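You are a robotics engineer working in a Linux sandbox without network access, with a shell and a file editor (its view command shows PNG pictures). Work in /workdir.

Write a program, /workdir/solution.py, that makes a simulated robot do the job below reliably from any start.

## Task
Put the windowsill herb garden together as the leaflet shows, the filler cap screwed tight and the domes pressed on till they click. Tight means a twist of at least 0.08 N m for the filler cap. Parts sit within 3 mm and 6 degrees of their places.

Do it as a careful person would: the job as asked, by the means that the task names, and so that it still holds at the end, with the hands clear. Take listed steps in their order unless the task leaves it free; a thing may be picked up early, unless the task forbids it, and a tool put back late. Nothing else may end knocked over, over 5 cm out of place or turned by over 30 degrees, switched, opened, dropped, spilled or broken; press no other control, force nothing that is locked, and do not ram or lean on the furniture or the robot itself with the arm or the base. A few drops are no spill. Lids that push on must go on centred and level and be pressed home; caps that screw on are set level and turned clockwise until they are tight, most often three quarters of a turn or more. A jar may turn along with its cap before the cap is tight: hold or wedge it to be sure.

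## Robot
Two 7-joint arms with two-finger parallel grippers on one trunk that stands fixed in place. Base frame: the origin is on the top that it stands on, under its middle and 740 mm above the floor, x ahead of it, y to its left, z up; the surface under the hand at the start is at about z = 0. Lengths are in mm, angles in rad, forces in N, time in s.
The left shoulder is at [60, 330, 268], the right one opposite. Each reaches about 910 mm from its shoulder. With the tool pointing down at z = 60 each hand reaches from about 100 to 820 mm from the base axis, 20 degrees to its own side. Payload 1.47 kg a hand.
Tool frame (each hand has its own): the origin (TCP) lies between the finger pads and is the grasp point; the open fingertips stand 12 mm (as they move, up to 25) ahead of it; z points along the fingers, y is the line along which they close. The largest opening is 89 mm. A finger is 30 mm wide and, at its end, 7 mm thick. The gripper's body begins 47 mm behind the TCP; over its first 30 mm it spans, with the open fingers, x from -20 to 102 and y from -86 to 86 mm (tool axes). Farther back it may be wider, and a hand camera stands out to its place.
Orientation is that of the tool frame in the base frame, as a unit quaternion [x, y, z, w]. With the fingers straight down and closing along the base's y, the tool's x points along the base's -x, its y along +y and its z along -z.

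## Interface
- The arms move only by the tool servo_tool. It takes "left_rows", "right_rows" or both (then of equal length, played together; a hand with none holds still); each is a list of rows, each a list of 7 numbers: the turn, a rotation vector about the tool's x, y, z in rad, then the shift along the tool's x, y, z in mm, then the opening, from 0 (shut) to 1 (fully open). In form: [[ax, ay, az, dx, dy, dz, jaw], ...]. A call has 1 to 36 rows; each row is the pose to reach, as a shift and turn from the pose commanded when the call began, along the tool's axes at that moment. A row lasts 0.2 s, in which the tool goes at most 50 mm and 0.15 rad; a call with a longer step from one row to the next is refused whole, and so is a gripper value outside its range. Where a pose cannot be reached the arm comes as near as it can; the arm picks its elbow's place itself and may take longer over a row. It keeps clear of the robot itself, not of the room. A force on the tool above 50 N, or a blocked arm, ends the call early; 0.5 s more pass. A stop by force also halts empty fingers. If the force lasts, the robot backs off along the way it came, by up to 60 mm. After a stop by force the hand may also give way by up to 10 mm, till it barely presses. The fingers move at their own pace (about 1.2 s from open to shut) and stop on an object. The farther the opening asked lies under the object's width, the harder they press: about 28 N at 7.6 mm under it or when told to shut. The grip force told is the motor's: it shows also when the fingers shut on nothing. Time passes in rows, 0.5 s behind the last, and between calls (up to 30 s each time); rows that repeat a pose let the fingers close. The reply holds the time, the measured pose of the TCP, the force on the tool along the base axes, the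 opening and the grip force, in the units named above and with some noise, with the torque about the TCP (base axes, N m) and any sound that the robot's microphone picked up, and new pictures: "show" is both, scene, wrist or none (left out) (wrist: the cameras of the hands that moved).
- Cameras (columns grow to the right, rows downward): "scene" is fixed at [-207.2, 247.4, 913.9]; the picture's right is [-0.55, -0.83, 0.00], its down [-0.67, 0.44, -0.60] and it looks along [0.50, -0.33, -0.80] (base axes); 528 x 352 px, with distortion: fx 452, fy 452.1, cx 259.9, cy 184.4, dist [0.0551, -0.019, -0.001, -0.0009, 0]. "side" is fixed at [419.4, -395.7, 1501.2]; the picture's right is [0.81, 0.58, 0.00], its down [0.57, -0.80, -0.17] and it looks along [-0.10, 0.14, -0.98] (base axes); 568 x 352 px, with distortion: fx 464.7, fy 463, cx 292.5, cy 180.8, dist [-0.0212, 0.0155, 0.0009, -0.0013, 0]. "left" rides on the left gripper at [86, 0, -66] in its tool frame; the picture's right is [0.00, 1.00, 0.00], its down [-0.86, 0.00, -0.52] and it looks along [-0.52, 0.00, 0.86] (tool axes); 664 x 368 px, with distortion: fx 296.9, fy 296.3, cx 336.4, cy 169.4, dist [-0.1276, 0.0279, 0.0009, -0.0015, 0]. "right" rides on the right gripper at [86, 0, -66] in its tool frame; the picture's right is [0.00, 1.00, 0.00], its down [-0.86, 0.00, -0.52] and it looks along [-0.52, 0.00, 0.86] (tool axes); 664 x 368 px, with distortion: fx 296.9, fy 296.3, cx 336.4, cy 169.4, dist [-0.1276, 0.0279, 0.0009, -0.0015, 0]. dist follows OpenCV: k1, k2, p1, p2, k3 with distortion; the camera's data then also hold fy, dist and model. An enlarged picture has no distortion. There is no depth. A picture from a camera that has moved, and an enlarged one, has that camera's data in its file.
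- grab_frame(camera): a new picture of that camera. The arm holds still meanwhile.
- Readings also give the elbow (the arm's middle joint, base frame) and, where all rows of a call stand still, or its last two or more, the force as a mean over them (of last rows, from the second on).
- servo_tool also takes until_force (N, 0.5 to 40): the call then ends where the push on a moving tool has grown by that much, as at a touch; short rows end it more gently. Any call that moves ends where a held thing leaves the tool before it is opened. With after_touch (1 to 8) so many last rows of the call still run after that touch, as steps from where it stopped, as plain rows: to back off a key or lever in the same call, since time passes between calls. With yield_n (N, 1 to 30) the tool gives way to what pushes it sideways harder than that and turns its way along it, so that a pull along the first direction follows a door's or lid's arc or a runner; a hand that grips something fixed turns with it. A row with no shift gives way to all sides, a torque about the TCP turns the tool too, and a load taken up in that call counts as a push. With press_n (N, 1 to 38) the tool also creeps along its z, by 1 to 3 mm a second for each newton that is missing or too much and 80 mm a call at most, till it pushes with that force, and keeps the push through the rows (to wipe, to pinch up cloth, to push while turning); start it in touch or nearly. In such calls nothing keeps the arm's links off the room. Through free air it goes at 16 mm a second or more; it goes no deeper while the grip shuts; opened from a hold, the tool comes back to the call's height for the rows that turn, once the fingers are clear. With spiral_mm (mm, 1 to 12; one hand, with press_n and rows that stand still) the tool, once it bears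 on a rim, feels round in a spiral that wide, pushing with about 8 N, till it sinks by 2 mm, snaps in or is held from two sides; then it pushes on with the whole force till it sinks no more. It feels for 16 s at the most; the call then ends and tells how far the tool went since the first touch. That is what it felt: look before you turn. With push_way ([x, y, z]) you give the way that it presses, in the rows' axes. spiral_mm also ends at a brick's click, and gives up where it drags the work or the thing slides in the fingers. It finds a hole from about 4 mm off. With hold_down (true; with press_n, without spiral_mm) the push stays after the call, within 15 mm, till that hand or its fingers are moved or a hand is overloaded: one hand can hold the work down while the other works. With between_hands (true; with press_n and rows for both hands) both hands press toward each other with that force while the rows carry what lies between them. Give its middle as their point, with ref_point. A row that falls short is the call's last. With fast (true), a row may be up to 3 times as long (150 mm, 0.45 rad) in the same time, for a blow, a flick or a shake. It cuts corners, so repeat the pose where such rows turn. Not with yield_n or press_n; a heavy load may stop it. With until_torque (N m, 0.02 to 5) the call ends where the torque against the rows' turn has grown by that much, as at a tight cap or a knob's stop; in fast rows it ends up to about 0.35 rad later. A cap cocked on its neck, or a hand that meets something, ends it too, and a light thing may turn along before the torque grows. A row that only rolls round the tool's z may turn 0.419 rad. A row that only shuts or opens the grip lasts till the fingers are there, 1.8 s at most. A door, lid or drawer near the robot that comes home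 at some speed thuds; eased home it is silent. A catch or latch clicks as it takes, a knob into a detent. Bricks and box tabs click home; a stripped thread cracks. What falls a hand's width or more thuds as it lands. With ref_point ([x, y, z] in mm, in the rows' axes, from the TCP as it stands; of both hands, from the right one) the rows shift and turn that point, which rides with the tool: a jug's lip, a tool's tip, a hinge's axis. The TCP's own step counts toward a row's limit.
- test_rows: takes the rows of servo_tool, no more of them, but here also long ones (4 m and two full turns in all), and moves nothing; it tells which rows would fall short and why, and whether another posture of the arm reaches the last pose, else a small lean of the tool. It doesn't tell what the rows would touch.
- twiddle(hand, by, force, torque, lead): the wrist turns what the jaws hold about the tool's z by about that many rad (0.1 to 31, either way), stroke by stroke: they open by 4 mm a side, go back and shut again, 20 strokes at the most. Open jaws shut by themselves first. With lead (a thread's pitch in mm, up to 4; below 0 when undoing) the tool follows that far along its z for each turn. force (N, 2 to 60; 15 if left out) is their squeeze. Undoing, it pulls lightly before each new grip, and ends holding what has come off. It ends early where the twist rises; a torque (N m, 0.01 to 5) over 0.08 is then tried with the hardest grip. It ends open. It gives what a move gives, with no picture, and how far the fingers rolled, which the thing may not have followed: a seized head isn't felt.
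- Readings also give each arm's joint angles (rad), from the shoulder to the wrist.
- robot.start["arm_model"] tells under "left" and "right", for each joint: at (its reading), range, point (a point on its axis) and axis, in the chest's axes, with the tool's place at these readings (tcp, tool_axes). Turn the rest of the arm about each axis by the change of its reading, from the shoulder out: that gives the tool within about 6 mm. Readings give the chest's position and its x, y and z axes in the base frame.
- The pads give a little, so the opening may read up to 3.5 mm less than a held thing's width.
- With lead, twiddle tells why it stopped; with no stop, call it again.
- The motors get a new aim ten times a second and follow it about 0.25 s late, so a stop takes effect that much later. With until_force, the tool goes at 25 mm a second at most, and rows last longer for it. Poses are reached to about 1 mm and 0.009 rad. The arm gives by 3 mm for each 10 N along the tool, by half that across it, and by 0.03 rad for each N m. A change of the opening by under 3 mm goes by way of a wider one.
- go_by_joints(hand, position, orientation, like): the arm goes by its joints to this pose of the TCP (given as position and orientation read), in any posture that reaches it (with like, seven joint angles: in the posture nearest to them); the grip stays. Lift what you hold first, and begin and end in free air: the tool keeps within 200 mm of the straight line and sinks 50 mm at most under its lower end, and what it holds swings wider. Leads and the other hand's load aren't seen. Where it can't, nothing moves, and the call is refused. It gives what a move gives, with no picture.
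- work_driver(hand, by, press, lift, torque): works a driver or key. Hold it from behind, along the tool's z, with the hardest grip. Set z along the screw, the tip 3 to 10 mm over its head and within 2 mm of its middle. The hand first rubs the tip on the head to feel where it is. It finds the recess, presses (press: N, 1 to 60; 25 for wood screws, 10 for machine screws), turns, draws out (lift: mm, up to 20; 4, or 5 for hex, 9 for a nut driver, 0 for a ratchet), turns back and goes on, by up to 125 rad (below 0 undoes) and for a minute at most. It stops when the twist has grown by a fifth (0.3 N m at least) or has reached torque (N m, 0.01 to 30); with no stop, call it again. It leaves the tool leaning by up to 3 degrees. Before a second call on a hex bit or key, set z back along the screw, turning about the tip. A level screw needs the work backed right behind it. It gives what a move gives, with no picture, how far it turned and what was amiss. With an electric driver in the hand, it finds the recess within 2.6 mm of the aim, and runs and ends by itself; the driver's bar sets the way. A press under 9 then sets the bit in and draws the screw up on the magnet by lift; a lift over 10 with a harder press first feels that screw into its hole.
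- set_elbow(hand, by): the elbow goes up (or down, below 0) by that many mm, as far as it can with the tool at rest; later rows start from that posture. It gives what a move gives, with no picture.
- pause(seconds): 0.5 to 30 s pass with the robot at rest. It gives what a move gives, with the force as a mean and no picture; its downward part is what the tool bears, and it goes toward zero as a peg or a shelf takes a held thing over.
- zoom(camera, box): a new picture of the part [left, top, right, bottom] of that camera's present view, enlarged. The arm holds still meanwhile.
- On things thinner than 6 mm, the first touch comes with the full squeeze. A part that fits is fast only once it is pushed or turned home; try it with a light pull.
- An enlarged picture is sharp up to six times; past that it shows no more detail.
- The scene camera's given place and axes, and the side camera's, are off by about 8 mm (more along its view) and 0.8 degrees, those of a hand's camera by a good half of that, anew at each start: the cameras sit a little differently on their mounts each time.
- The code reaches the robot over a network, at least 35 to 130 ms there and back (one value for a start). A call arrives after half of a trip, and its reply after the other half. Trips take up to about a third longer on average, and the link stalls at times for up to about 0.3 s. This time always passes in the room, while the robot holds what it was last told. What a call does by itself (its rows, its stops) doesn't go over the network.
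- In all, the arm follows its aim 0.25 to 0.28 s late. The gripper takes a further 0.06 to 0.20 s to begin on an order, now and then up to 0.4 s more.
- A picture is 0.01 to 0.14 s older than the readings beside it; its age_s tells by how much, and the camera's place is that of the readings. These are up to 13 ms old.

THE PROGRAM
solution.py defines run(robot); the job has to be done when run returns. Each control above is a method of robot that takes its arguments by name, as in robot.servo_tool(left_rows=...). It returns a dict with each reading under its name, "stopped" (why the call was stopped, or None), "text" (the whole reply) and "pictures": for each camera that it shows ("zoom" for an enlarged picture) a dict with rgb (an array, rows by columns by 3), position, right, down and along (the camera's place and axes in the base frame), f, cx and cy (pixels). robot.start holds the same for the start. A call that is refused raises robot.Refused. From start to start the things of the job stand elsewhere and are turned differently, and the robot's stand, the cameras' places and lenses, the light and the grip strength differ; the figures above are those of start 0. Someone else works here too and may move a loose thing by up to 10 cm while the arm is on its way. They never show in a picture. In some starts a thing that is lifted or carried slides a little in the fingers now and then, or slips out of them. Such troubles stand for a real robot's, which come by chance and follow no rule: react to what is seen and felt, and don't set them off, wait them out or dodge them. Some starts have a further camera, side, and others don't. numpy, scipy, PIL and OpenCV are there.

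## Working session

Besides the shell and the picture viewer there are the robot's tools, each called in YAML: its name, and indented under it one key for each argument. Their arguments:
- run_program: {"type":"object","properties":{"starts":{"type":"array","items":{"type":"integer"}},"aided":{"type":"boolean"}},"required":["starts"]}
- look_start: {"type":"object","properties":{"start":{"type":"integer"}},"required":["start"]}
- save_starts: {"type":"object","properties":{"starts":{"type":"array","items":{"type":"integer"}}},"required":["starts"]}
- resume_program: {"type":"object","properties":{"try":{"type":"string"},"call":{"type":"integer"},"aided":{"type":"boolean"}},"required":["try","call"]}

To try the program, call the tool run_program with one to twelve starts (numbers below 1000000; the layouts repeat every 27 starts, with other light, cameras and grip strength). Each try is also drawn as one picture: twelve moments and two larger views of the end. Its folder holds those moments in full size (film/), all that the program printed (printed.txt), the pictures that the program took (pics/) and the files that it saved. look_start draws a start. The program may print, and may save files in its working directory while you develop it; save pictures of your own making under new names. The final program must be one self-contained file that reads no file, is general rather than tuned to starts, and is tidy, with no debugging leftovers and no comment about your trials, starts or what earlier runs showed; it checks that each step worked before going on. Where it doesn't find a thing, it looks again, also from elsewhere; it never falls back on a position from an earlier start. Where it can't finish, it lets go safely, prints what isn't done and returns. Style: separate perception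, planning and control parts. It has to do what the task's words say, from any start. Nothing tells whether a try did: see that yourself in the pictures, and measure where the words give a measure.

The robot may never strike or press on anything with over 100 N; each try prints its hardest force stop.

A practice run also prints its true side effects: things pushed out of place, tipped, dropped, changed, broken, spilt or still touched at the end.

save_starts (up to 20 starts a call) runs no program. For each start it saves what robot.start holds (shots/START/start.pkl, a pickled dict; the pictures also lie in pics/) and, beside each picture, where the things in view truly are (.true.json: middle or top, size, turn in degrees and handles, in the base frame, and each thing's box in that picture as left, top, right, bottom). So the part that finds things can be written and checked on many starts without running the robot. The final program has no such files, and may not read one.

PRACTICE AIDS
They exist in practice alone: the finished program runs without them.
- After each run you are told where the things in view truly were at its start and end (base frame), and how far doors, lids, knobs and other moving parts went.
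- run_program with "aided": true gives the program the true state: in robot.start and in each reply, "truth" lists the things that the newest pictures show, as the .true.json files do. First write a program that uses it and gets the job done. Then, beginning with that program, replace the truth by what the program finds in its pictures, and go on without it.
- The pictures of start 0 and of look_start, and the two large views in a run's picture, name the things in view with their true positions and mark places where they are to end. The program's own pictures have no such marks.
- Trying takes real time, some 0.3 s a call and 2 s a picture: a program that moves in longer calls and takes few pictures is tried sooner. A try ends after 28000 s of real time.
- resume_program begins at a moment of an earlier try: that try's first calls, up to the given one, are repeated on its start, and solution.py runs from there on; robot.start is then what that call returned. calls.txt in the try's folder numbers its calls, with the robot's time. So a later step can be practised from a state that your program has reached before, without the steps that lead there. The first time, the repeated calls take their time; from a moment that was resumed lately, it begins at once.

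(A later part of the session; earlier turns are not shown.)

```bash
cd /workdir && cat src/e_arm.py src/f_planner.py
```

```text
# ======================================================================================
# Planning: the arm
# ======================================================================================

SHOULDER = {"left": np.array([60.0, 330.0, 268.0]), "right": np.array([60.0, -330.0, 268.0])}
JOINT_SIGN = {"left": np.array([-1, 1, -1, 1, -1, 1, -1]), "right": np.ones(7)}
JOINT_LOW = np.array([-3.054, -2.024, -3.054, -0.052, -3.054, -1.658, -3.054])
JOINT_HIGH = np.array([3.054, 2.059, 3.054, 3.159, 3.054, 3.106, 3.054])
UPPER_ARM = np.array([52.5, 0.0, 293.0])
FOREARM = np.array([-77.5, 0.0, 342.5])
WRIST_TO_TOOL = np.array([-76.0, 0.0, 246.8])

# Balls (x, y, z, radius) that cover the links, each in its link's frame.
UPPER_ARM_BALLS = np.array([[0, 0, 0, 85], [0, 0, 80, 72], [0, 0, 160, 55], [15, 0, 230, 68],
                            [52, 0, 293, 85]], float)
FOREARM_BALLS = np.array([[-60, 0, 65, 68], [-77, 0, 140, 50], [-77, 0, 210, 55], [-77, 0, 280, 65],
                          [-77, 0, 342, 70]], float)
COLUMN_BALLS = np.array([[0, 0, z, 48] for z in range(-250, -70, 30)] + [[0, 0, -50, 60]], float)
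CAMERA_POLE_BALLS = np.array([[0, 0, 20, 52], [0, 0, 55, 52], [0, 0, 95, 55], [-45, 0, 95, 45]]
                             + [[-0.26 * (z - 100), 0, z, 32] for z in range(130, 900, 40)]
                             + [[-200, y, 900, 120] for y in (0, 125, 250)], float)
# The robot keeps a wide berth round each shoulder's housing, wider still with the other arm.
OWN_SHOULDER_BALLS = np.array([[15, 68, 135, 55], [0, 0, 0, 80]], float)
OTHER_SHOULDER_BALLS = np.array([[15, 68, 135, 58], [0, 30, 90, 112]], float)


def link_frames(hand, q):
    """For joint angles (..., 7): the turns of the seven links, the elbow, the wrist and the TCP."""
    q = np.asarray(q) * JOINT_SIGN[hand]
    turns = [rot_z(q[..., 0])]
    for joint in range(1, 7):
        turns.append(turns[-1] @ (rot_y if joint % 2 else rot_z)(q[..., joint]))
    turns[6] = turns[6] @ rot_z(np.pi)
    elbow = SHOULDER[hand] + turns[2] @ UPPER_ARM
    wrist = elbow + turns[3] @ FOREARM
    return turns, elbow, wrist, wrist + turns[5] @ WRIST_TO_TOOL


def forward(hand, q):
    turns, _, _, point = link_frames(hand, q)
    return make_pose(point, turns[6])


def postures(hand, pose, count=81):
    """All postures that reach a pose, sampled over the last joint's angle."""
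    q7 = np.linspace(-3.0, 3.0, count)
    link6 = pose[:3, :3] @ rot_z(-q7 - np.pi)
    span = pose[:3, 3] - link6 @ WRIST_TO_TOOL - SHOULDER[hand]
    a, b = np.linalg.norm(UPPER_ARM), np.linalg.norm(FOREARM)
    found = []
    with np.errstate(invalid="ignore"):
        q4 = (np.arccos(((span ** 2).sum(1) - a * a - b * b) / (2 * a * b))
              + np.arccos(UPPER_ARM @ FOREARM / (a * b)))
        span4 = rot_y(-q4) @ UPPER_ARM + FOREARM
        span6 = np.einsum("nji,nj->ni", link6, span)
        bend = np.arccos(span4[:, 2] / np.hypot(span6[:, 0], span6[:, 2]))
        for side in (1, -1):
            q6 = wrap(side * bend - np.arctan2(span6[:, 0], span6[:, 2]))
            span5 = np.einsum("nij,nj->ni", rot_y(q6), span6)
            q5 = wrap(np.arctan2(span4[:, 1], span4[:, 0]) - np.arctan2(span5[:, 1], span5[:, 0]))
            link3 = link6 @ rot_y(-q6) @ rot_z(-q5) @ rot_y(-q4)
            q1 = np.arctan2(link3[:, 1, 2], link3[:, 0, 2])
            q2 = np.arccos(np.clip(link3[:, 2, 2], -1, 1))
            q3 = np.arctan2(link3[:, 2, 1], -link3[:, 2, 0])
            found.append(np.c_[q1, q2, q3, q4, q5, q6, q7])
            found.append(np.c_[wrap(q1 + np.pi), -q2, wrap(q3 + np.pi), q4, q5, q6, q7])
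        q = np.vstack(found) * JOINT_SIGN[hand]
        return q[joint_room(q) > 0]


def joint_room(q):
    return np.minimum(q - JOINT_LOW, JOINT_HIGH - q).min(-1)


def track(hand, q, goal):
    """The postures on a straight way to a pose with the least joint motion; None if out of reach."""
    start = forward(hand, q)
    whole = twist_of(inverse(start) @ goal)
    steps = int(max(np.linalg.norm(whole[3:]) / 25, np.linalg.norm(whole[:3]) / 0.2)) + 1
    way = [np.array(q, float)]
    for step in range(1, steps + 1):
        aim, q = start @ twist_pose(whole * step / steps), way[-1].copy()
        for _ in range(6):
            turns, elbow, wrist, point = link_frames(hand, q)
            error = np.r_[Rotation.from_matrix(aim[:3, :3] @ turns[6].T).as_rotvec(),
                          (aim[:3, 3] - point) / 300]
            if np.abs(error).max() < 5e-4:
                break
            axes = np.array([turn[:, 2 - joint % 2] for joint, turn in enumerate(turns)])
            pivots = np.array([SHOULDER[hand]] * 3 + [elbow, wrist, wrist, point])
            jacobian = np.c_[axes, np.cross(axes, point - pivots) / 300].T * JOINT_SIGN[hand]
            pinned = np.minimum(q - JOINT_LOW, JOINT_HIGH - q) < 0.021
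            jacobian[:, pinned] *= 0.1
            move = jacobian.T @ np.linalg.solve(jacobian @ jacobian.T + 1e-5 * np.eye(6), error)
            q = np.clip(q + np.where(pinned, 0.1, 1) * move, JOINT_LOW + 0.02, JOINT_HIGH - 0.02)
        else:
            return None
        if np.abs(q - way[-1]).max() > 0.6:
            return None
        way.append(q)
    return np.array(way)


def fingertip(gap):
    """How far the fingertips stand ahead of the TCP at this opening."""
    return float(np.sqrt(55.0 ** 2 - (gap / 2 - 9.0) ** 2) - 30.0)


def hand_balls(gap):
    """Balls that cover the gripper, its camera and the wrist, in the tool frame."""
    tip, balls = fingertip(gap), []
    for side in (-1, 1):
        balls += [[x, side * (gap / 2 + 3.5), tip - 4.5, 4.5] for x in (-10, 0, 10)]
        balls += [[x, side * (gap / 2 + 6), tip - back, 7] for x in (-9, 9) for back in (17, 30)]
        balls += [[0, side * (gap / 2 + 14), tip - 47, 17], [0, side * (gap / 2 + 23), tip - 70, 20],
                  [0, side * 30, -105, 39], [0, side * 20, -135, 40]]
    balls += [[86, 0, -70, 24], [62, 0, -100, 13], [0, 0, -175, 43], [0, 0, -220, 48], [0, 0, -260, 52]]
    return np.array(balls, float)


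def placed_balls(balls, turn, point):
    """Balls (n, 4) carried by turns (m, 3, 3) and points (m, 3): an array (m, n, 4)."""
    centres = np.einsum("mij,nj->mni", turn, balls[:, :3]) + np.reshape(point, (-1, 1, 3))
    return np.concatenate([centres, np.broadcast_to(balls[:, 3:], centres.shape[:2] + (1,))], -1)


def arm_balls(hand, q, on_tool):
    """The balls of the upper arm, the forearm and the tool for postures (m, 7)."""
    turns, elbow, _, point = link_frames(hand, q)
    return (placed_balls(UPPER_ARM_BALLS, turns[2], SHOULDER[hand]),
            placed_balls(FOREARM_BALLS, turns[3], elbow), placed_balls(on_tool, turns[6], point))


def shoulder_balls(hand, q, balls):
    mirror = [1, -1 if hand == "left" else 1, 1, 1]
    return placed_balls(balls * mirror, rot_z(q[:, 0] * JOINT_SIGN[hand][0]), SHOULDER[hand])


def column_balls(hand):
    return COLUMN_BALLS + np.r_[SHOULDER[hand], 0]


def ball_gap(a, b):
    """The least gap between two sets of balls, (m, n, 4) and (m or 1, k, 4), for each m."""
    between = np.linalg.norm(a[:, :, None, :3] - b[:, None, :, :3], axis=-1)
    return (between - a[:, :, None, 3] - b[:, None, :, 3]).min((1, 2))


# ======================================================================================
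# Planning: the room, the ways through it and the choice of hand and grip
# ======================================================================================

TRAVEL_GAP = 22.0
LOOSE_HEIGHT = 60.0     # ways keep above this even where nothing was seen, since loose parts may be moved
HOVERS = (110.0, 75.0, 45.0)
RELEASE = 11.0
LEANS = ((0.0,), (-0.2, 0.2, -0.4, 0.4), (0.6, 0.8))
SHUT_HAND, OPEN_HAND = 0.0, 89.0


def carried_balls(kind, in_tool):
    """Balls that stand for a part which has this pose in the tool's frame."""
    balls = []
    for solid in kind.solids:
        radius = solid.half_x if solid.round else min(solid.half_x, solid.half_y, 9.0)
        radius = min(radius, max((solid.high - solid.low) / 2, 0.6 * radius))
        spans = ((solid.x, solid.half_x), (solid.y, solid.half_y),
                 ((solid.low + solid.high) / 2, (solid.high - solid.low) / 2))
        axes = [middle + np.linspace(-1, 1, int(half / 14) + 2) * (half - radius) if half > radius + 2
                else [middle] for middle, half in spans]
        centres = apply(in_tool, np.stack(np.meshgrid(*axes), -1).reshape(-1, 3))
        balls.append(np.c_[centres, np.full(len(centres), radius)])
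    return np.vstack(balls)


class Room:
    """What the arms have to keep clear of: the kit, all else on the table, the wall and themselves."""

    def __init__(self):
        self.things = []
        self.joints = {}
        self.refused = {hand: [] for hand in HANDS}
        self.set_heights(np.full(MAP_SHAPE, 200.0))

    def furnish(self, things, heights):
        self.things = sorted(things, key=lambda thing: thing.kind is not TANK)
        self.things[0].step = STEPS[0]
        self.set_heights(heights)

    @property
    def wall(self):
        """The arms reach no farther ahead than the kit demands."""
        return max([510.0] + [thing.pose[0, 3] for thing in self.things]) + 90

    def set_heights(self, heights):
        """Takes a map of how high anything that isn't part of the kit may stand."""
        self.heights = heights
        floors = np.r_[0, MAP_LEVELS[:-1]]
        self._beside = np.stack([ndimage.distance_transform_edt(heights <= floor) * CELL
                                 if (heights > floor).any() else np.full(MAP_SHAPE, 1e3) for floor in floors], -1)

    def at_rest(self):
        """The same room with both arms out of the way."""
        room = copy.copy(self)
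        room.joints = {hand: rest_posture(hand) for hand in HANDS}
        return room

    def garden(self):
        return [thing for thing in self.things if thing.step]

    def loose(self):
        return [thing for thing in self.things if not thing.step and thing.kind is not HOLDER]

    def part_of(self, step):
        return next(thing for thing in self.things if thing.step is step)

    def seat_of(self, step):
        return self.part_of(step.base).pose @ step.seat

    def bearers(self, thing, pose):
        """What a part rests on or in at this pose. Fingers that hold it there come close to these by design."""
        balls = placed_balls(carried_balls(thing.kind, np.eye(4)), pose[None, :3, :3], pose[:3, 3])[0]
        return [other for other in self.garden() if (other.distance(balls[:, :3]) - balls[:, 3]).min() < 4]

    def gap_to_strangers(self, balls):
        cell = np.rint((balls[..., :2] - MAP_CORNER) / CELL).astype(int)
        beside = self._beside[np.clip(cell[..., 0], 0, MAP_SHAPE[0] - 1), np.clip(cell[..., 1], 0, MAP_SHAPE[1] - 1)]
        gap = np.hypot(beside, np.maximum(balls[..., 2:3] - MAP_LEVELS, 0)).min(-1)
        return (np.minimum(gap, self.wall - balls[..., 0]) - balls[..., 3]).min(-1)

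    def gap_to_things(self, balls, but=()):
        gap = np.full(len(balls), 1e3)
        low = (balls[..., 2] - balls[..., 3]).min()
        for thing in self.things:
            if thing not in but and thing.pose[2, 3] + thing.kind.height > low - 50:
                gap = np.minimum(gap, (thing.distance(balls[..., :3]) - balls[..., 3]).min(-1))
        return gap

    def robot_balls(self, hand):
        """The parts of the robot that stand still while this hand moves, without its own column."""
        other = other_hand(hand)
        q = self.joints[other][None]
        arm = (*arm_balls(other, q, hand_balls(OPEN_HAND)), shoulder_balls(other, q, OTHER_SHOULDER_BALLS))
        return np.vstack([CAMERA_POLE_BALLS, column_balls(other)] + [balls[0] for balls in arm])[None]

    def tool_gap(self, hand, tool, but=()):
        """The gap around tool balls (m, n, 4), whatever the arm's posture."""
        robot = np.concatenate([self.robot_balls(hand), column_balls(hand)[None]], 1)
        return np.minimum.reduce([self.gap_to_things(tool, but), self.gap_to_strangers(tool), ball_gap(tool, robot)])

    def link_gap(self, hand, q, on_tool):
        """The gap around the upper arm and the forearm for postures (m, 7)."""
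        upper, fore, tool = arm_balls(hand, q, on_tool)
        links = np.concatenate([upper[:, 2:], fore], 1)
        outer = tool[:, on_tool[:, 2] > -150]
        return np.minimum.reduce([
            self.gap_to_things(links), self.gap_to_strangers(links), ball_gap(links, self.robot_balls(hand)),
            (links[..., 2] - links[..., 3]).min(-1), ball_gap(fore[:, 1:], column_balls(hand)[None]) + 15,
            ball_gap(tool, upper) + 25, ball_gap(outer, fore[:, :4]) + 25,
            ball_gap(tool, shoulder_balls(hand, q, OWN_SHOULDER_BALLS))])

    def near_refused(self, hand, q, within):
        """Which of the postures (m, 7) lie near one that the robot wouldn't go to."""
        return (np.abs(q[:, None] - np.reshape(self.refused[hand], (-1, 7))).max(-1) < within).any(-1)

    def gap(self, hand, q, on_tool, but=(), floor=0.0):
        tool = arm_balls(hand, q, on_tool)[2]
        return np.minimum.reduce([self.tool_gap(hand, tool, but), self.link_gap(hand, q, on_tool),
                                  (tool[..., 2] - tool[..., 3]).min(-1) - floor])


def joint_line(a, b, step=0.035):
    return np.linspace(a, b, int(np.abs(b - a).max() / step) + 2)


def lean_of(hand, q):
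    return np.arccos(np.clip(-link_frames(hand, q)[0][6][..., 2, 2], -1, 1))


def route(room, hand, goal, on_tool, load=None, seed=0):
    """Postures that lead to the goal by straight joint moves, the goal last; None if none are found."""
    start, but = room.joints[hand], [load]
    ends = np.array([start, goal])
    end_gaps = room.gap(hand, ends, on_tool, but, LOOSE_HEIGHT)
    most_lean = lean_of(hand, ends).max() + 0.5 + 0.2 * seed if load else np.pi

    def free_part(a, b):
        line = joint_line(a, b)
        from_ends = np.abs(line[:, None] - ends).max(-1)
        needed = np.minimum(TRAVEL_GAP, (end_gaps - 3 + 20 * from_ends / (1 + seed)).min(-1))
        refused = room.near_refused(hand, line, 0.25) & (from_ends.min(-1) > 0.3)
        blocked = np.flatnonzero((room.gap(hand, line, on_tool, but, LOOSE_HEIGHT) < needed) | refused
                                 | (lean_of(hand, line) > most_lean))
        return line if len(blocked) == 0 else line[:blocked[0]]

    def is_free(a, b):
        return len(free_part(a, b)) == len(joint_line(a, b))

    def lifted(q, height):
        way = track(hand, q, raised(forward(hand, q), height))
        return q if way is None else way[-1]

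    if is_free(start, goal):
        return [goal]
    for height in (60, 130, 200):
        middle = [lifted((start + goal) / 2, height)]
        for way in (middle, [lifted(start, height), lifted(goal, height)]):
            if all(is_free(a, b) for a, b in zip([start] + way, way + [goal])):
                return way + [goal]
    way = _grow_trees(start, goal, free_part, np.random.default_rng(seed))
    if way is None:
        return None
    short = [0]
    while short[-1] < len(way) - 1:
        short.append(next(i for i in range(len(way) - 1, short[-1], -1)
                          if i == short[-1] + 1 or is_free(way[short[-1]], way[i])))
    return [way[i] for i in short[1:]]


def short_legs(hand, start, way):
    """Splits a way into legs on which the tool stays near its straight line, as the robot demands."""
    legs = []
    for a, b in zip([start] + way, way):
        points = link_frames(hand, np.linspace(a, b, 15))[3]
        stray = np.linalg.norm(points - np.linspace(points[0], points[-1], 15), axis=1).max()
        if stray > 120 or points[:, 2].min() < min(points[0, 2], points[-1, 2]) - 30:
            legs += short_legs(hand, a, [(a + b) / 2, b])
        else:
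            legs.append(b)
    return legs


def _grow_trees(start, goal, free_part, random):
    """Grows trees of free joint moves from both ends until they meet."""
    trees = [[[start]], [[goal]]]

    def extend(tree, aim):
        branch = min(tree, key=lambda way: np.linalg.norm(way[-1] - aim))
        line = free_part(branch[-1], aim)
        reached = len(line) > 0 and np.allclose(line[-1], aim)
        if reached or len(line) > 6:
            tree.append(branch + [aim if reached else line[-4]])
        return reached

    for attempt in range(400):
        aim = start + (goal - start) * random.random() + random.normal(0, 0.3 + attempt / 300, 7)
        one, other = trees[attempt % 2], trees[1 - attempt % 2]
        extend(one, np.clip(aim, JOINT_LOW + 0.1, JOINT_HIGH - 0.1))
        if extend(other, one[-1][-1]):
            return trees[0][-1] + trees[1][-1][-2::-1]
    return None


@dataclass(eq=False)
class Stance:
    """A way for a hand to come straight down to a pose."""
    hand: str
    pose: np.ndarray
    joints: np.ndarray
    cost: float
    on_tool: np.ndarray
    but: list
    hover: np.ndarray = None    # the posture in which the way down begins
    heights: list = field(default_factory=lambda: list(HOVERS))     # those not yet tried for it


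def stances(room, hand, poses, on_tool, but=(), least_gap=1.0):
    """The better postures for each of these tool poses that leave room, the best first."""
    tools = placed_balls(on_tool, np.array(poses)[:, :3, :3], np.array(poses)[:, :3, 3])
    found = []
    for pose, gap in zip(poses, room.tool_gap(hand, tools, but)):
        q = postures(hand, pose) if gap >= least_gap else np.empty((0, 7))
        q = q[joint_room(q) > 0.08]
        if len(q) == 0:
            continue
        link_gap = room.link_gap(hand, q, on_tool)
        elbow = link_frames(hand, q)[1]
        cost = (12 / (gap + 2) + 20 / np.maximum(link_gap, 1) + 0.15 / joint_room(q) - elbow[:, 2] / 300
                + 0.3 * np.abs(q[:, [2, 4]]).sum(1) + 0.05 / np.maximum(np.abs(np.sin(q[:, 5])), 0.02)
                + 0.2 / np.maximum(q[:, 3] - 0.4, 0.02))
        for wrist in (q[:, 5] > 0, q[:, 5] < 0):
            left = np.flatnonzero(wrist & (link_gap >= 8))
            for _ in range(3):
                if len(left):
                    best = left[np.argmin(cost[left])]
                    found.append(Stance(hand, pose, q[best], float(cost[best]), on_tool, but))
                    left = left[np.abs(q[left] - q[best]).max(1) >= 1.2]
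    return sorted(found, key=lambda stance: stance.cost)


def hovers_for(kind):
    """Only the flat deck is clear of its seat at the lowest height."""
    return HOVERS if kind is DECK else HOVERS[:-1]


def can_come_down(room, stance, least):
    """Finds the stance's hover posture; False if there is none, this high at least, with a clear way down."""
    hand = stance.hand
    while stance.hover is None and stance.heights and stance.heights[0] >= least:
        way = track(hand, stance.joints, raised(stance.pose, stance.heights.pop(0)))
        if (way is not None and joint_room(way).min() > 0.04
                and room.tool_gap(hand, arm_balls(hand, way, stance.on_tool)[2], stance.but).min() > 0.5
                and room.link_gap(hand, way, stance.on_tool).min() > 6
                and not room.near_refused(hand, way[-1:], 0.4)[0]):
            stance.hover = way[-1]
    return stance.hover is not None


def like_turns(kind):
    """The turns about its upright axis that leave a part alike."""
    count = kind.turns or 24
    return [flat_pose(0, 0, 0, 2 * np.pi * i / count) for i in range(count)]


def nearest_like(kind, goal, in_tool, tool):
    """The tool pose nearest to `tool` that gives a held part this pose, or one that is alike."""
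    between = inverse(goal) @ tool @ in_tool
    yaw = np.arctan2(between[1, 0] - between[0, 1], between[0, 0] + between[1, 1])
    if kind.turns:
        yaw = np.round(yaw * kind.turns / (2 * np.pi)) * 2 * np.pi / kind.turns
    return goal @ flat_pose(0, 0, 0, yaw) @ inverse(in_tool)


def grip_poses(kind, leans):
    """Tool poses in the part's frame. A leaning finger ends with its lower corner as low as an upright one."""
    tip = fingertip(kind.grip.width)
    return [make_pose(kind.grip.point) @ flat_pose(0, 0, 0, heading) @ tool_pose(
        (-(tip - 6) * np.sin(lean), 0, tip * (np.cos(lean) - 1) + 13 * abs(np.sin(lean))), 0, lean)
        for heading in kind.grip.headings for lean in leans]


@dataclass(eq=False)
class Carry:
    """One hand takes a part and brings it to a goal: its seat, or a free spot on the table."""
    thing: Thing
    pick: Stance
    put: Stance
    goal: np.ndarray
    cost: float


def change_cost(a, b):
    """For going from postures a to b with a load. The wrist mustn't flip, which would swing the load about."""
    return np.where(a[..., 5] * b[..., 5] > 0, 0.4 * np.abs(a - b).max(-1), np.inf)


def put_stances(room, hand, thing, grip, goal, but=()):
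    return stances(room, hand, [goal @ turn @ grip for turn in like_turns(thing.kind)],
                   hand_balls(thing.kind.grip.width + RELEASE), [thing, *room.bearers(thing, goal), *but])


def plan_carry(room, thing, goal, leans=(0.0,), but=()):
    """The best way to bring a part to a goal; None if there is none."""
    kind, at_rest, options = thing.kind, room.at_rest(), []
    for hand in HANDS:
        for grip in grip_poses(kind, leans):
            picks = stances(at_rest, hand, [thing.pose @ turn @ grip for turn in like_turns(kind)],
                            hand_balls(kind.grip.opening), [thing, *room.bearers(thing, thing.pose), *but])
            puts = picks and put_stances(at_rest, hand, thing, grip, goal, but)
            for pick in picks if puts else ():
                costs = (change_cost(pick.joints, np.array([put.joints for put in puts])) + pick.cost
                         + 0.15 * np.abs(pick.joints - room.joints[hand]).max())
                options += [Carry(thing, pick, put, goal, cost + put.cost)
                            for put, cost in zip(puts, costs) if np.isfinite(cost)]
    options.sort(key=lambda carry: carry.cost)
    return next((carry for least in hovers_for(kind) for carry in options
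                 if can_come_down(at_rest, carry.pick, least) and can_come_down(at_rest, carry.put, least)), None)


def plan_put(room, hand, thing, in_tool, goal):
    """The best stance for a hand that already holds the part; None if there is none."""
    at_rest = room.at_rest()
    options = put_stances(at_rest, hand, thing, inverse(in_tool), goal)
    for stance in options:
        stance.cost += change_cost(room.joints[hand], stance.joints)
    options = sorted((stance for stance in options if np.isfinite(stance.cost)), key=lambda stance: stance.cost)
    return next((stance for least in hovers_for(thing.kind) for stance in options
                 if can_come_down(at_rest, stance, least)), None)


def free_spots(room, thing):
    """Poses on the table with room all round for this part, those between the arms first."""
    yaw = yaw_of(thing.pose)
    spots = np.array([flat_pose(x, y, 0, yaw) for x in range(200, 480, 35) for y in range(-525, 526, 35)])
    balls = placed_balls(carried_balls(thing.kind, np.eye(4)), spots[:, :3, :3], spots[:, :3, 3])
    gap = np.minimum(room.gap_to_things(balls, [thing]), room.gap_to_strangers(balls))
    cost = np.linalg.norm(spots[:, :2, 3] - [320, thing.pose[1, 3] / 3], axis=1) - 5 * np.minimum(gap, 70)
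    return [spots[i] for i in np.argsort(cost) if gap[i] > 25]


def plan_relay(room, thing, goal):
    """Brings a part that no upright hand can both take and seat to a spot from which one can."""
    for spot in free_spots(room, thing)[:24:2]:
        if plan_carry(room, Thing(thing.kind, spot), goal, but=[thing]):
            for leans in LEANS:
                carry = plan_carry(room, thing, spot, leans)
                if carry:
                    return carry
    return None


def plan_step(room, step):
    """The carry for a step of the leaflet, and whether it ends in the seat."""
    goal = room.seat_of(step)
    loose = [thing for thing in room.loose() if thing.kind is step.kind and not thing.lost]
    for leans in LEANS[:1 if step.kind is CAP else 2]:
        carries = [carry for carry in (plan_carry(room, thing, goal, leans) for thing in loose) if carry]
        if carries:
            return min(carries, key=lambda carry: carry.cost), True
        for thing in loose if leans is LEANS[0] and step.kind is not GAUGE else ():
            carry = plan_relay(room, thing, goal)
            if carry:
                return carry, False
    raise Setback(f"no {step.kind.name} can be brought to its seat")


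def free_roll(room, hand, on_tool, but, most=1.6):
    """How far the tool can roll back and on from where it stands."""
    q, limits = room.joints[hand], []
    for way in (-1, 1):
        rolls = np.arange(0, most, 0.1)
        line = q + np.outer(rolls, way * JOINT_SIGN[hand] * np.eye(7)[6])
        free = (room.gap(hand, line, on_tool, but) > 3) & (np.abs(line[:, 6]) < JOINT_HIGH[6] - 0.1)
        limits.append(way * rolls[max(np.argmin(np.r_[free, False]) - 1, 0)])
    return limits


def rest_posture(hand):
    """Turned to its own outer side, out of the other arm's way."""
    side = 1 if hand == "left" else -1
    q = postures(hand, tool_pose(SHOULDER[hand] + [40, side * 420, 110], side * 1.48))
    return q[np.argmin(np.abs(q[:, [2, 4, 6]]).sum(1))]


def view_pose(camera_at, heading):
    """The tool pose that puts the camera at this place, looking straight down."""
    turn = tool_pose((0, 0, 0), heading, CAMERA_TILT)[:3, :3]
    return make_pose(np.asarray(camera_at) - turn @ CAMERA_IN_TOOL[:3, 3], turn)


def survey_poses(hand, again=False):
    """Views from above that fan out over this arm's side of the table; others for a second round."""
    side = 1 if hand == "left" else -1
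    fan = (((-85, 250), (-50, 330), (-15, 440), (20, 300), (62, 350)) if again else
           ((-68, 315), (-35, 430), (0, 350), (35, 420), (62, 540), (92, 315)))
    return [view_pose(np.r_[SHOULDER[hand][:2], 0] + rot_z(side * np.radians(angle)) @ [reach, 0, 470],
                      side * np.radians(angle)) for angle, reach in fan]


def poses_above(point, height):
    """Views straight down on a point, the camera turned any way."""
    return [view_pose([point[0], point[1], height], heading) for heading in np.arange(0, 6.2, np.pi / 8)]
```

```bash
cd /workdir && sed -n 1,36p src/d_eyes.py && cat src/g_control.py src/h_job.py
```

```text
# ======================================================================================
# Perception: the table from above, and finding things on it
# ======================================================================================

CELL = 4.0
MAP_CORNER = np.array([-180.0, -1080.0])
MAP_SHAPE = (240, 540)
MAP_LEVELS = np.array([25.0, 50, 80, 110, 150, 190, 230, 280])
LEAFLET_SLOPE = 2.7
# The share of a thing's edges that has to show for it to count as found, where that isn't the usual 0.55.
LEAST_SUPPORT = {DECK: 0.72, BAR: 0.6, CAP: 0.45, GAUGE: 0.42, HOLDER: 0.37}
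# How far a seated part may turn about and shift along its axes.
PLAY = {**dict.fromkeys((CAP, GAUGE, BASKET, PLUG, DOME), (0, 0, 0, 0.6, 0.6, 0.4)),
        TANK: (0, 0, 0.002, 0.3, 0.3, 0), DECK: (0, 0, 0.002, 0.4, 0.4, 0.2), POST: (0.008, 0.008, 0, 0.3, 0.3, 0.3),
        BAR: (0.04, 0.02, 0.02, 0.6, 0.6, 2)}


def cell_centres():
    points = np.zeros(MAP_SHAPE + (3,))
    points[..., :2] = MAP_CORNER + CELL * np.stack(np.indices(MAP_SHAPE), -1)
    return points


class TopView:
    """A picture laid flat on the map of the table."""

    def __init__(self, picture):
        self.eye, points = picture.eye, cell_centres()
        pixels = picture.project(points)
        self.colours, self.seen = sample(picture.colours, pixels), picture.contains(pixels)
        self.rough = sample(ndimage.morphological_gradient(np.log(picture.colours[..., 1] + 0.1), 5), pixels)
        self.seen[self.seen] = ~picture.gripper.crossed(points[self.seen], self.eye[None])

    def lifted(self, layer, height):


# ======================================================================================
# Control: one hand
# ======================================================================================

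MOST_ROWS = 36


class Hand:
    """Moves one arm and keeps its latest readings."""

    def __init__(self, robot, name, room, camera):
        self.robot, self.name, self.room, self.camera = robot, name, room, camera
        self.opening = OPEN_HAND
        self.load = None    # the part in the fingers
        self.in_tool = None     # its pose in the tool's frame
        self.perch = None   # while the hand is down among the things: the height that it came from
        self.sounds = []
        self.read(robot.start)

    def read(self, reply):
        name = self.name
        self.pose = make_pose(reply[name + "_position"], Rotation.from_quat(reply[name + "_orientation"]).as_matrix())
        self.gap, self.stopped = reply[name + "_finger_gap"], reply.get("stopped")
        self.room.joints[name] = np.array(reply[name + "_joint angles"])
        if reply.get("heard"):
            self.sounds.append(str(reply["heard"]))
        if self.load:
            self.load.pose = self.pose @ self.in_tool
            self.check_hold()
        return reply

    def check_hold(self):
        thing = self.load
        if abs(self.gap - thing.kind.grip.width) > 6 or "left the tool" in (self.stopped or ""):
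            self.load, thing.lost = None, True
            thing.pose = flat_pose(*thing.pose[:2, 3], 0, yaw_of(thing.pose))
            raise Setback(f"the {thing.kind.name} isn't in the fingers")

    def call(self, control, **arguments):
        try:
            return self.read(getattr(self.robot, control)(**arguments))
        except self.robot.Refused as refusal:
            raise Setback(f"the {self.name} arm refuses: {refusal}") from refusal

    @property
    def joints(self):
        return self.room.joints[self.name]

    def balls(self):
        if self.load is None:
            return hand_balls(self.opening)
        return np.vstack([hand_balls(self.load.kind.grip.width), carried_balls(self.load.kind, self.in_tool)])

    def look(self):
        data = self.robot.grab_frame(camera=self.name)["pictures"][self.name]
        return Picture(self.camera, data, self.pose[:3, 3], self.gap)

    # Straight moves

    def play(self, twists, **options):
        rows = [[*map(float, twist), self.opening / OPEN_HAND] for twist in twists]
        self.call("servo_tool", **{self.name + "_rows": rows}, show="none", **options)

    def move(self, goal, step=40.0, **options):
        """Goes straight to a pose. The rows count from the measured pose, so a repeat corrects the rest."""
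        twist = twist_of(inverse(self.pose) @ goal)
        count = int(max(np.linalg.norm(twist[3:]) / step, np.linalg.norm(twist[:3]) / 0.14)) + 1
        count = min(count, MOST_ROWS - 1)
        self.play([twist * min(row / count, 1) for row in range(1, count + 2)], **options)

    def error(self, goal):
        """How far the hand is from a pose, in mm at 100 mm from the TCP."""
        twist = twist_of(inverse(self.pose) @ goal)
        return max(np.linalg.norm(twist[3:]), 100 * np.linalg.norm(twist[:3]))

    def settle(self, goal, within=1.0, **options):
        for _ in range(4):
            if self.error(goal) > within:
                self.move(goal, **options)
                if self.stopped:
                    break

    def press(self, force, rows, **options):
        self.play([np.zeros(6)] * rows, press_n=force, push_way=(-self.pose[2, :3]).tolist(), **options)

    def come_down(self, goal):
        self.perch = self.perch or self.pose[2, 3]
        self.move(goal)

    def rise(self):
        """Goes straight up to where it came down from, slowly at first."""
        if self.perch:
            top = raised(self.pose, max(self.perch - self.pose[2, 3], 0))
            self.move(raised(self.pose, min(top[2, 3] - self.pose[2, 3], 35)), step=12)
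            self.move(top)
            self.perch = None

    # The grip

    def set_opening(self, opening):
        if abs(opening - self.opening) > 0.5:
            self.opening = opening
            self.play([np.zeros(6)])

    def grasp(self, thing):
        self.set_opening(SHUT_HAND)
        self.load, self.in_tool = thing, inverse(self.pose) @ thing.pose
        self.in_tool[1, 3] -= apply(self.in_tool, thing.kind.grip.point)[1]    # the fingers centre it
        self.check_hold()

    def let_go(self):
        grip = self.load.kind.grip
        opening = grip.opening if self.load.kind is DECK else grip.width + RELEASE
        self.load = None
        self.set_opening(opening)

    # Ways by the joints

    def _by_joints(self, posture):
        pose = forward(self.name, posture)
        try:
            self.read(self.robot.go_by_joints(
                hand=self.name, position=pose[:3, 3].tolist(), like=posture.tolist(),
                orientation=Rotation.from_matrix(pose[:3, :3]).as_quat().tolist()))
        except self.robot.Refused:
            return False
        if self.stopped:
            raise Setback(f"the {self.name} arm was stopped on its way")
        return True

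    def _leg(self, posture):
        """Goes by the joints as far as the robot will, and a short rest of the way in a straight line."""
        line = joint_line(self.joints, posture, 0.15)
        reached = len(line) - 1
        while reached > 0 and not self._by_joints(line[reached]):
            reached -= 1
        if reached == len(line) - 1:
            return True
        goal = forward(self.name, posture)
        way = track(self.name, self.joints, goal)
        if (way is not None and np.abs(way[-1] - posture).max() < 0.4
                and self.room.gap(self.name, way, self.balls(), [self.load]).min() > 5):
            self.move(goal)
            if self.error(goal) < 8:
                return True
        self.room.refused[self.name].append(line[reached + 1])
        return False

    def travel(self, goal):
        """Goes to a posture by a free way. Where the robot doesn't take a way, it goes back and tries another."""
        for seed in range(3):
            way, trail = route(self.room, self.name, goal, self.balls(), self.load, seed), []
            for posture in short_legs(self.name, self.joints, way or []):
                trail.append(self.joints)
                if not self._leg(posture):
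                    all(self._leg(back) for back in reversed(trail))
                    break
            else:
                if way:
                    return True
        self.room.refused[self.name].append(goal)
        return False


# ======================================================================================
# Control: the job
# ======================================================================================

ATTEMPTS = 6
CAP_PITCH, CAP_TORQUE = 3.0, 0.15


class Assembly:
    """Works through the leaflet's steps and checks each of them."""

    def __init__(self, robot):
        self.room = Room()
        self.eyes = Eyes(self.room)
        self.hands = {name: Hand(robot, name, self.room, self.eyes.cameras[name]) for name in HANDS}
        self.taken_from = None

    # Getting about and looking

    def park(self, hand):
        rest = rest_posture(hand.name)
        if np.abs(hand.joints - rest).max() > 0.3 and not hand.travel(rest):
            raise Setback(f"the {hand.name} arm can't get out of the way")

    def go(self, hand, posture):
        self.park(self.hands[other_hand(hand.name)])
        return hand.travel(posture)

    def look_from(self, poses, hands=HANDS):
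        """A picture from the handiest of these poses, in a list that is empty if none can be reached."""
        options = [stance for name in hands for stance in stances(
            self.room.at_rest(), name, poses, self.hands[name].balls(), least_gap=15)]
        options.sort(key=lambda stance: stance.cost + 0.5 * np.abs(stance.joints - self.room.joints[stance.hand]).max())
        for stance in options[:3]:
            if self.go(self.hands[stance.hand], stance.joints):
                return [self.hands[stance.hand].look()]
        return []

    def fan_of_pictures(self, again=False):
        pictures = []
        for name, hand in self.hands.items():
            hand.set_opening(OPEN_HAND)
            for pose in survey_poses(name, again):
                pictures += self.look_from([pose], [name])
        return pictures

    def survey(self):
        for hand in self.hands.values():
            hand.move(make_pose(np.clip(hand.pose[:3, 3], [-1e3, -1e3, 340], [430, 1e3, 1e3]), hand.pose[:3, :3]))
        pictures = self.fan_of_pictures()
        if self.eyes.take_stock(pictures):
            missing = self.eyes.take_stock(pictures + self.fan_of_pictures(again=True))
            if missing:
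                raise Setback("not found: " + ", ".join(kind.name for kind in missing))

    def search_for(self, thing):
        """Looks for a lost thing from above where it was, then from round about, then all over the table."""
        pictures, place = [], thing.pose[:2, 3]
        for offsets in ([(-40, 60), (-40, -60)], [(-130, 0), (0, 170), (0, -170)], None):
            for offset in offsets or ():
                pictures += self.look_from(poses_above(np.minimum(place + offset, [460, 1e3]), 440))
            self.eyes.find_again(pictures if offsets else self.fan_of_pictures())
            if not thing.lost:
                return

    # Taking a part

    def pick(self, hand, thing, stance):
        kind = thing.kind
        grip = inverse(thing.pose) @ stance.pose
        hand.set_opening(kind.grip.opening)
        if not self.go(hand, stance.hover):
            raise Setback(f"the {hand.name} arm finds no way to the {kind.name}")
        above = kind.height - grip[2, 3] + fingertip(kind.grip.opening) + 12
        self.eyes.locate(thing, hand.look(), 8)
        hand.come_down(raised(thing.pose @ grip, above))
        self.eyes.locate(thing, hand.look(), 3)
        goal = thing.pose @ grip
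        hand.settle(raised(goal, above - 6))
        hand.move(goal, step=5, until_force=5)
        if hand.stopped:
            thing.lost = True
            raise Setback(f"the fingers met something on their way to the {kind.name}")
        hand.settle(goal, until_force=5)
        self.taken_from = thing.pose
        hand.grasp(thing)
        hand.rise()
        self.measure_hold(hand)

    def measure_hold(self, hand):
        picture = hand.look()
        self.eyes.held(hand.load, picture)
        hand.in_tool = inverse(picture.tool) @ hand.load.pose
        return picture

    def bring(self, hand, goal):
        """Carries the part in the fingers to above its goal; False if no way leads there."""
        for _ in range(3):
            stance = plan_put(self.room, hand.name, hand.load, hand.in_tool, goal)
            if stance is None or hand.travel(stance.hover):
                return stance is not None
        return False

    # Putting it down or in

    def lower(self, hand, depth, seat_in):
        """Lowers the part till it touches, aiming twice on the way; gives the tool pose that was the aim."""
        kind = hand.load.kind
        seat = seat_in(self.measure_hold(hand))
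        hand.come_down(raised(nearest_like(kind, seat, hand.in_tool, hand.pose), depth + 18))
        picture = self.measure_hold(hand)
        if kind is not DECK:    # from close up, the deck hides the tank
            seat = seat_in(picture)
        goal = nearest_like(kind, seat, hand.in_tool, hand.pose)
        hand.settle(raised(goal, depth + 4), within=0.6)
        if hand.error(raised(goal, depth + 4)) > 3:
            raise Setback(f"the {hand.name} arm doesn't reach the place for the {hand.load.kind.name}")
        hand.move(raised(goal, -3), step=2, until_force=3)
        return goal

    def set_down(self, hand, spot):
        thing = hand.load
        self.lower(hand, HOLDER.height - HOLDER_FLOOR if spot[2, 3] > 0 else 0, lambda picture: spot)
        hand.let_go()
        thing.pose = flat_pose(*thing.pose[:2, 3], spot[2, 3], yaw_of(thing.pose))
        hand.rise()

    def put_away(self, hand):
        """Frees the hand. What came out of the holder can't stand well anywhere else."""
        spots = [self.taken_from] if hand.load.kind in (GAUGE, POST) else free_spots(self.room, hand.load)[:12]
        for spot in spots:
            if self.bring(hand, spot):
                return self.set_down(hand, spot)
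        raise Setback(f"there is no place for the {hand.load.kind.name}")

    def insert(self, hand, step):
        """Tries once to bring the part home in its seat."""
        kind = step.kind
        hand.sounds.clear()
        goal = self.lower(hand, step.depth, lambda picture: self.eyes.seat(step, picture))

        def is_home():
            return hand.pose[2, 3] - goal[2, 3] < (8 if kind is CAP else np.clip(step.depth / 2, 3, 7))

        if not is_home():
            hand.press(8, 4, spiral_mm=3)
        if kind is DOME:
            hand.press(10, 8)
            return is_home() and any("snap" in sound or "click" in sound for sound in hand.sounds)
        return is_home()

    def put_in(self, hand, step):
        thing = hand.load
        for attempt in range(3):
            if self.insert(hand, step):
                break
            hand.rise()
        else:
            raise Setback(f"the {step.kind.name} doesn't go in")
        if step.kind is CAP:
            self.screw_tight(hand, self.room.seat_of(step))
        else:
            hand.let_go()
        hand.rise()
        self.confirm(hand, thing, step)

    def screw_tight(self, hand, seat):
        """Turns the cap in strokes that keep the hand clear of all round it, the fingertips above the deck."""
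        cap, hand.load = hand.load, None
        back, on = free_roll(self.room, hand.name, hand_balls(CAP.grip.width + 20),
                             [cap, *self.room.bearers(cap, seat)])
        back, turned, stroke = max(back, on - 1.9), 0.0, on
        start = make_pose((*hand.pose[:2, 3], seat[2, 3] + CAP.grip.point[2] + 3), hand.pose[:3, :3])
        while turned < 16 and on - back > 0.3:
            if stroke > 0.15:
                turned += hand.call("twiddle", hand=hand.name, by=float(stroke), force=20, torque=CAP_TORQUE,
                                    lead=CAP_PITCH)["fingers rolled"]
                hand.opening = hand.gap
                if "rose" in (hand.stopped or ""):
                    return
            hand.set_opening(CAP.grip.opening)
            hand.settle(start @ twist_pose([0, 0, back, 0, 0, 0]))
            stroke = on - back
        raise Setback("the filler cap doesn't get tight")

    def confirm(self, hand, thing, step):
        """Checks that the part shows in its seat, if need be from a second side."""
        thing.pose, thing.step = self.room.seat_of(step), step
        pictures = [hand.look()]
        self.eyes.locate_garden(pictures[0])
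        if not self.eyes.is_seated(thing, pictures):
            place = self.room.seat_of(step)[:2, 3]
            pictures = self.look_from(poses_above(place + 70 * unit(place - pictures[0].eye[:2]), 380), [hand.name])
            if not self.eyes.is_seated(thing, pictures):
                thing.step = None
                raise Setback(f"the {step.kind.name} doesn't sit right")

    # The steps

    def recover(self):
        """Gets the hands up and empty, and finds what is lost."""
        for hand in self.hands.values():
            hand.rise()
            if hand.load:
                self.put_away(hand)
        for thing in self.room.things:
            if thing.lost:
                self.search_for(thing)

    def advance(self, step):
        """Carries a part for this step to its seat and says so, or else to a spot on the way there."""
        carry, final = plan_step(self.room, step)
        hand = self.hands[carry.pick.hand]
        self.pick(hand, carry.thing, carry.pick)
        if not self.bring(hand, carry.goal):
            raise Setback(f"the {hand.name} arm finds no way with the {step.kind.name}")
        if final:
            self.put_in(hand, step)
        else:
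            self.set_down(hand, carry.goal)
        return final

    def do(self, step):
        for _ in range(ATTEMPTS):
            try:
                self.recover()
                if self.advance(step):
                    return
            except Setback as setback:
                print(f"Setback: {setback}.")
        raise Setback(f"the {step.kind.name} couldn't be put in")

    def withdraw(self):
        """Leaves the hands empty and clear of the work, as far as that can be done."""
        for hand in self.hands.values():
            for action in (Hand.rise, lambda hand: hand.load and self.put_away(hand), self.park):
                try:
                    action(hand)
                except Setback as setback:
                    print(f"Setback: {setback}.")

    def run(self):
        try:
            self.survey()
            for step in STEPS[1:]:
                self.do(step)
        except Setback as setback:
            print(f"Giving up: {setback}.")
        self.withdraw()
        done = [thing.step for thing in self.room.garden()]
        undone = [step.kind.name for step in STEPS[1:] if step not in done]
        print("Not done: " + ", ".join(undone) + "." if undone else "The herb garden is put together.")


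def run(robot):
    Assembly(robot).run()
```

```bash
cd /workdir && cat tmp/pr2.py tmp/probe2.py tmp/feas.py tmp/meet.py tools/truth.py; python3 tmp/pr2.py | head -120
```

```text
import pickle,re,numpy as np,collections
D=pickle.load(open('runs/015_start10/probe.pkl','rb'));T=collections.defaultdict(dict)
B=[]
for tag,h,c,phi,z,head,lean,op,q,qo,r in D:
    m=re.findall(r'row (\d): ([^;]*); short by ([\d.]+) mm and ([\d.]+)',r['text']);v='   ?  '
    if m:
        row,why,d,a=m[-1];v='%4.0f%s%s'%(30+float(d),'o' if 'other' in why else 'b' if 'body' in why else 'i' if 'itself' in why else 'x','*' if len(m)>1 or float(a)>.02 else ' ')
        if len(m)==1 and float(a)<.02 and ('other' in why or 'body' in why): B.append((tag,h,c,phi,z,head,lean,op,q,qo,30+float(d),why))
    T[tag,phi,lean,op,z][round(head/np.pi*4)]=v
pickle.dump(B,open('tmp/bound.pkl','wb'))
for k in sorted(T):
    if k[0]=='own' or k[2]<.5 and k[1] in(-.9,-.7,-.3): print('%-5s %4.1f lean %.1f op %d z %3d'%k,' '.join(T[k].get(i,'      ') for i in range(8)))
import pickle,re,time
def run(robot):
    A=Assembly(robot);room=A.room;out=[];t0=time.time()
    L,R=A.hands['left'],A.hands['right']
    for hand in (L,R): hand.move(make_pose(np.clip(hand.pose[:3, 3], [-1e3, -1e3, 340], [430, 1e3, 1e3]), hand.pose[:3, :3]))
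    A.park(R);A.park(L)
    def goto(hand,pose,sign):
        st=[s for s in stances(room.at_rest(),hand.name,[pose],hand.balls()) if s.joints[5]*sign>0]
        return any(A.go(hand,s.joints) for s in st[:2])
    def probe(tag,hand,centre,phi,z,head,lean,op,r0):
        u=np.array([np.cos(phi),np.sin(phi),0])
        at=lambda r,zz:tool_pose(np.r_[centre,zz]+r*u,phi+np.pi+head,lean)
        rows=[[*map(float,twist_of(inverse(hand.pose)@p)),op/89] for p in (at(r0,z),at(30,z))]
        try: r=robot.test_rows(**{hand.name+'_rows':rows})
        except robot.Refused as e: r={'text':'REF '+str(e)}
        out.append((tag,hand.name,centre,phi,z,head,lean,op,hand.joints.copy(),room.joints[other_hand(hand.name)].copy(),{k:v for k,v in r.items() if k!='pictures'}))
        if len(out)<3: print(r['text'][-400:],list(r))
    heads=np.arange(8)*np.pi/4
    for tag,hand,centre,phis,sign,r0 in(('own',L,SHOULDER['left'][:2],(0.,),-1,260),('other',R,SHOULDER['left'][:2],(-1.6,-.9,-.3),1,300),('pole',R,np.zeros(2),(-.7,0.),1,240)):
        for phi in phis:
            for head in heads:
                if time.time()-t0>900: break
                if not goto(hand,tool_pose(np.r_[centre+r0*np.array([np.cos(phi),np.sin(phi)]),330],phi+np.pi+head),sign): print('no',tag,phi,head);continue
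                for z in (30,90,150,220):
                    for lean,op in ((0,68),(.4,68),(.8,68))+(((0,30),) if tag=='own' else ()): probe(tag,hand,centre,phi,z,head,lean,op,r0)
                pickle.dump(out,open('probe.pkl','wb'))
import sys,time,pickle,glob;sys.path.insert(0,'tools')
import sol as S,truth as TR,numpy as np
from sol import *
for s in map(int,sys.argv[1:]):
    room=TR.true_room(S,s);f=glob.glob('tmp/stock_*_start%d.pkl'%s);t0=time.time();o=[]
    g=sorted(glob.glob('runs/*_start%d/heights.pkl'%s))
    if f or g: room.set_heights(leaning_leaflet(pickle.load(open(g[-1],'rb')) if g else pickle.load(open(f[0],'rb'))[2],room.of_kind(DECK)[0]))
    for step in STEPS[1:]:
        for _ in range(3):
            try: c,final=plan_step(room,step)
            except Setback: o.append('FAIL-'+step.kind.name[-4:]);t=[t for t in room.of_kind(step.kind) if not t.step][0];t.pose=room.seat_of(step);t.step=step;break
            lean=np.arccos(-c.pick.pose[2,2]);c.thing.pose=c.goal
            o.append(step.kind.name[-3:]+c.pick.hand[0].upper()+('' if final else '>')+('~%.1f'%lean if lean>.1 else '')+('!' if c.pick.joints[5]*c.put.joints[5]<0 else '')+('%.0f'%c.cost if c.cost>8 else ''))
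            if final: c.thing.step=step;break
    print(s,'map' if f or g else '',' '.join(o),'%.0fs'%(time.time()-t0),flush=True)
import sys,glob,re;sys.path.insert(0,'tools')
import rec,numpy as np,sol as S,pickle
from scipy.spatial.transform import Rotation as Ro
np.set_printoptions(precision=2,suppress=True,linewidth=200)
seen=[];out=[]
for d in sorted(glob.glob('runs/01[0-9]_start*')):
    try: f=open(d+'/log.pkl','rb')
    except: continue
    for i in range(900):
        try: e=pickle.load(f)
        except Exception: break
        r=e['reply'];m=re.search(r'(left|right) hand out of reach.*',r.get('text',''))
        if m:
            h=m.group(1);q=np.array(r[h+'_joint angles'])
            if any(h==a and abs(q-b).max()<.15 for a,b in seen): continue
            seen.append((h,q));T=S.forward(h,q);why=re.findall(r'row \d+: ([^;)]*)',m.group(0))
            o=min(S.HANDS,key=lambda k:np.linalg.norm(T[:2,3]-S.SHOULDER[k][:2]));v=S.SHOULDER[o][:2]-T[:2,3]
            print(d[5:],e['n'],h[0],o[0],'r %.0f z %.0f'%(np.linalg.norm(v),T[2,3]),'head %.2f'%S.wrap(np.arctan2(T[1,0],T[0,0])-np.arctan2(v[1],v[0])),'tilt %.2f'%np.arccos(-T[2,2]),T[:2,3].round(),q,set(why))
import numpy as np
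def kinds(S): return {'tank':S.TANK,'holder':S.HOLDER,'deck':S.DECK,'cap':S.CAP,'gauge':S.GAUGE,'basket':S.BASKET,'plug':S.PLUG,'dome':S.DOME,'post':S.POST,'bar':S.BAR}
def thing_of(S,t):
    n=t['name'].split()[-1];k=kinds(S).get(n)
    if k is None: return None
    a=np.radians(t['yaw']);c=np.array(t['centre'][:2],float);ly=np.array([-np.sin(a),np.cos(a)])
    if n=='tank': c-=14*ly
    if n=='bar': c-=29.3*ly
    if n=='holder': a+=np.pi/2
    return S.Thing(k,S.flat_pose(*c,t['foot_top_z'][0],a))
def true_room(S,s):
    from map import things
    T=things(s);room=S.Room();room.things=[x for x in(thing_of(S,t) for t in T) if x]
    if not room.of_kind(S.HOLDER):
        g,p=room.of_kind(S.GAUGE)[0].pose,room.of_kind(S.POST)[0].pose;d=p[:2,3]-g[:2,3]
        room.things.append(S.Thing(S.HOLDER,S.flat_pose(*(g[:2,3]+d/2),0,np.arctan2(d[1],d[0]))))
    d=room.of_kind(S.DECK)[0].pose[:2,3]
    lf=[t['centre'] for t in T if 'leaflet' in t['name']];lf=lf[0] if lf else [d[0]+170,d[1]]
    C=S.cell_centres();H=np.zeros(S.MAP_SHAPE)
    m=(abs(C[...,1]-lf[1])<213)&(abs(C[...,0]-lf[0])<99);H[m]=np.minimum(270,(C[...,0][m]-lf[0]+99)*2.7+5)
    ymax=max(t.pose[1,3] for t in room.things);H[(C[...,1]>ymax+85)&(C[...,0]>150)]=150;H[(C[...,1]>ymax+150)&(C[...,0]>lf[0]-100)]=270
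    room.furnish(room.things,H)
    room.joints={h:S.rest_posture(h) for h in S.HANDS}
    return room
other -0.9 lean 0.0 op 68 z  30  176b   128o   162b   126o   123o   131o   161b   124o 
other -0.9 lean 0.0 op 68 z  90  175b   161o   161o   161o   161o   161o   161o   161o 
other -0.9 lean 0.0 op 68 z 150  185o   163o   161o   161o   161o   161o   163o   186o 
other -0.9 lean 0.0 op 68 z 220  189o   178o   171o   171o   175o   179o   178o   200o 
other -0.9 lean 0.4 op 68 z  30  134b   122b   163b   220o   226o   158o   154b   114b 
other -0.9 lean 0.4 op 68 z  90  134o   127b   154o   225o   249o   155o   145b   117b 
other -0.9 lean 0.4 op 68 z 150  156o   124o   157o   223o   261o   173o   150o   160o 
other -0.9 lean 0.4 op 68 z 220  187o   158o   189o   212o   232o   202o   152o   176o 
other -0.3 lean 0.0 op 68 z  30  181b   173o   176o   175o   175o   175o   175o   175o 
other -0.3 lean 0.0 op 68 z  90  178o   178o   184o   178o   178o   178o   186o   178o 
other -0.3 lean 0.0 op 68 z 150  235o   183o   195o   186o   193o   182o   196o   192o 
other -0.3 lean 0.0 op 68 z 220  249o   190o   222o   190o   197o   189o   224o   196o 
other -0.3 lean 0.4 op 68 z  30  138b   126o    84x*  244o   273o   171o   163b   124b 
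other -0.3 lean 0.4 op 68 z  90  158o   131o   102x*  244o   278o   214o   154b   144o 
other -0.3 lean 0.4 op 68 z 150  203o    74x*  142x*  233o   267o   220o   164o   189o 
other -0.3 lean 0.4 op 68 z 220  204o   112x*  123x*   54x*  242o   220o   207o   190o 
own    0.0 lean 0.0 op 30 z  30  183b   156b   168b   129b   129b   165b   168b   133b 
own    0.0 lean 0.0 op 30 z  90  174b   145b   167b   128b   122b   138b   160b   128b 
own    0.0 lean 0.0 op 30 z 150  175b   180b   167b   123b   132b   142b   148b   124b 
own    0.0 lean 0.0 op 30 z 220  172b   154b   155b   120b   123b   132b   161b   125b 
own    0.0 lean 0.0 op 68 z  30  183b   156b   168b   129b   129b   165b   168b   133b 
own    0.0 lean 0.0 op 68 z  90  174b   145b   167b   128b   122b   138b   160b   128b 
own    0.0 lean 0.0 op 68 z 150  175b   180b   167b   123b   132b   142b   148b   124b 
own    0.0 lean 0.0 op 68 z 220  172b   154b   155b   120b   123b   132b   161b   125b 
own    0.0 lean 0.4 op 68 z  30  141b   124b   167b   156b   215b   233b   167b   126b 
own    0.0 lean 0.4 op 68 z  90  126b   129b   159b   160b   197b   191b   156b   131b 
own    0.0 lean 0.4 op 68 z 150  139b   121b   157b   158b   174b   157b   147b   117b 
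own    0.0 lean 0.4 op 68 z 220  109b   116x   145b   142b   164b   154b   159b   108b 
own    0.0 lean 0.8 op 68 z  30   93b   128b   157b   181b    89b*  213b   157b   129b 
own    0.0 lean 0.8 op 68 z  90   85b   128b   147b   168b    70b*  253b   144b   129b 
own    0.0 lean 0.8 op 68 z 150   99b   134b   154b   183b    40b*  237b   141b   117b 
own    0.0 lean 0.8 op 68 z 220   35x*  120b   142b   171b   207b   191b   154b   103b 
pole  -0.7 lean 0.0 op 68 z  30  131b    93b   118b    94b    72b    93b   118b    95b 
pole  -0.7 lean 0.0 op 68 z  90  114b    66b    96b    69b    61b    66b    94b    70b 
pole  -0.7 lean 0.0 op 68 z 150   99b     ?     77b    50b    48b    44b    76b    50b 
pole  -0.7 lean 0.0 op 68 z 220   65b    41b    50b    45b     ?      ?     50b    45b 
pole  -0.7 lean 0.4 op 68 z  30   77b    95b   114b   103b   122b    61b*  117x*   92x*
pole  -0.7 lean 0.4 op 68 z  90   65b    73b    93b    79b   101b    79b    76x*   50x*
pole  -0.7 lean 0.4 op 68 z 150   50b    40b    70b    73b    88b    67b    38x    55b 
pole  -0.7 lean 0.4 op 68 z 220    ?      ?     49b    67b    63b    57b    71b    46b 
```

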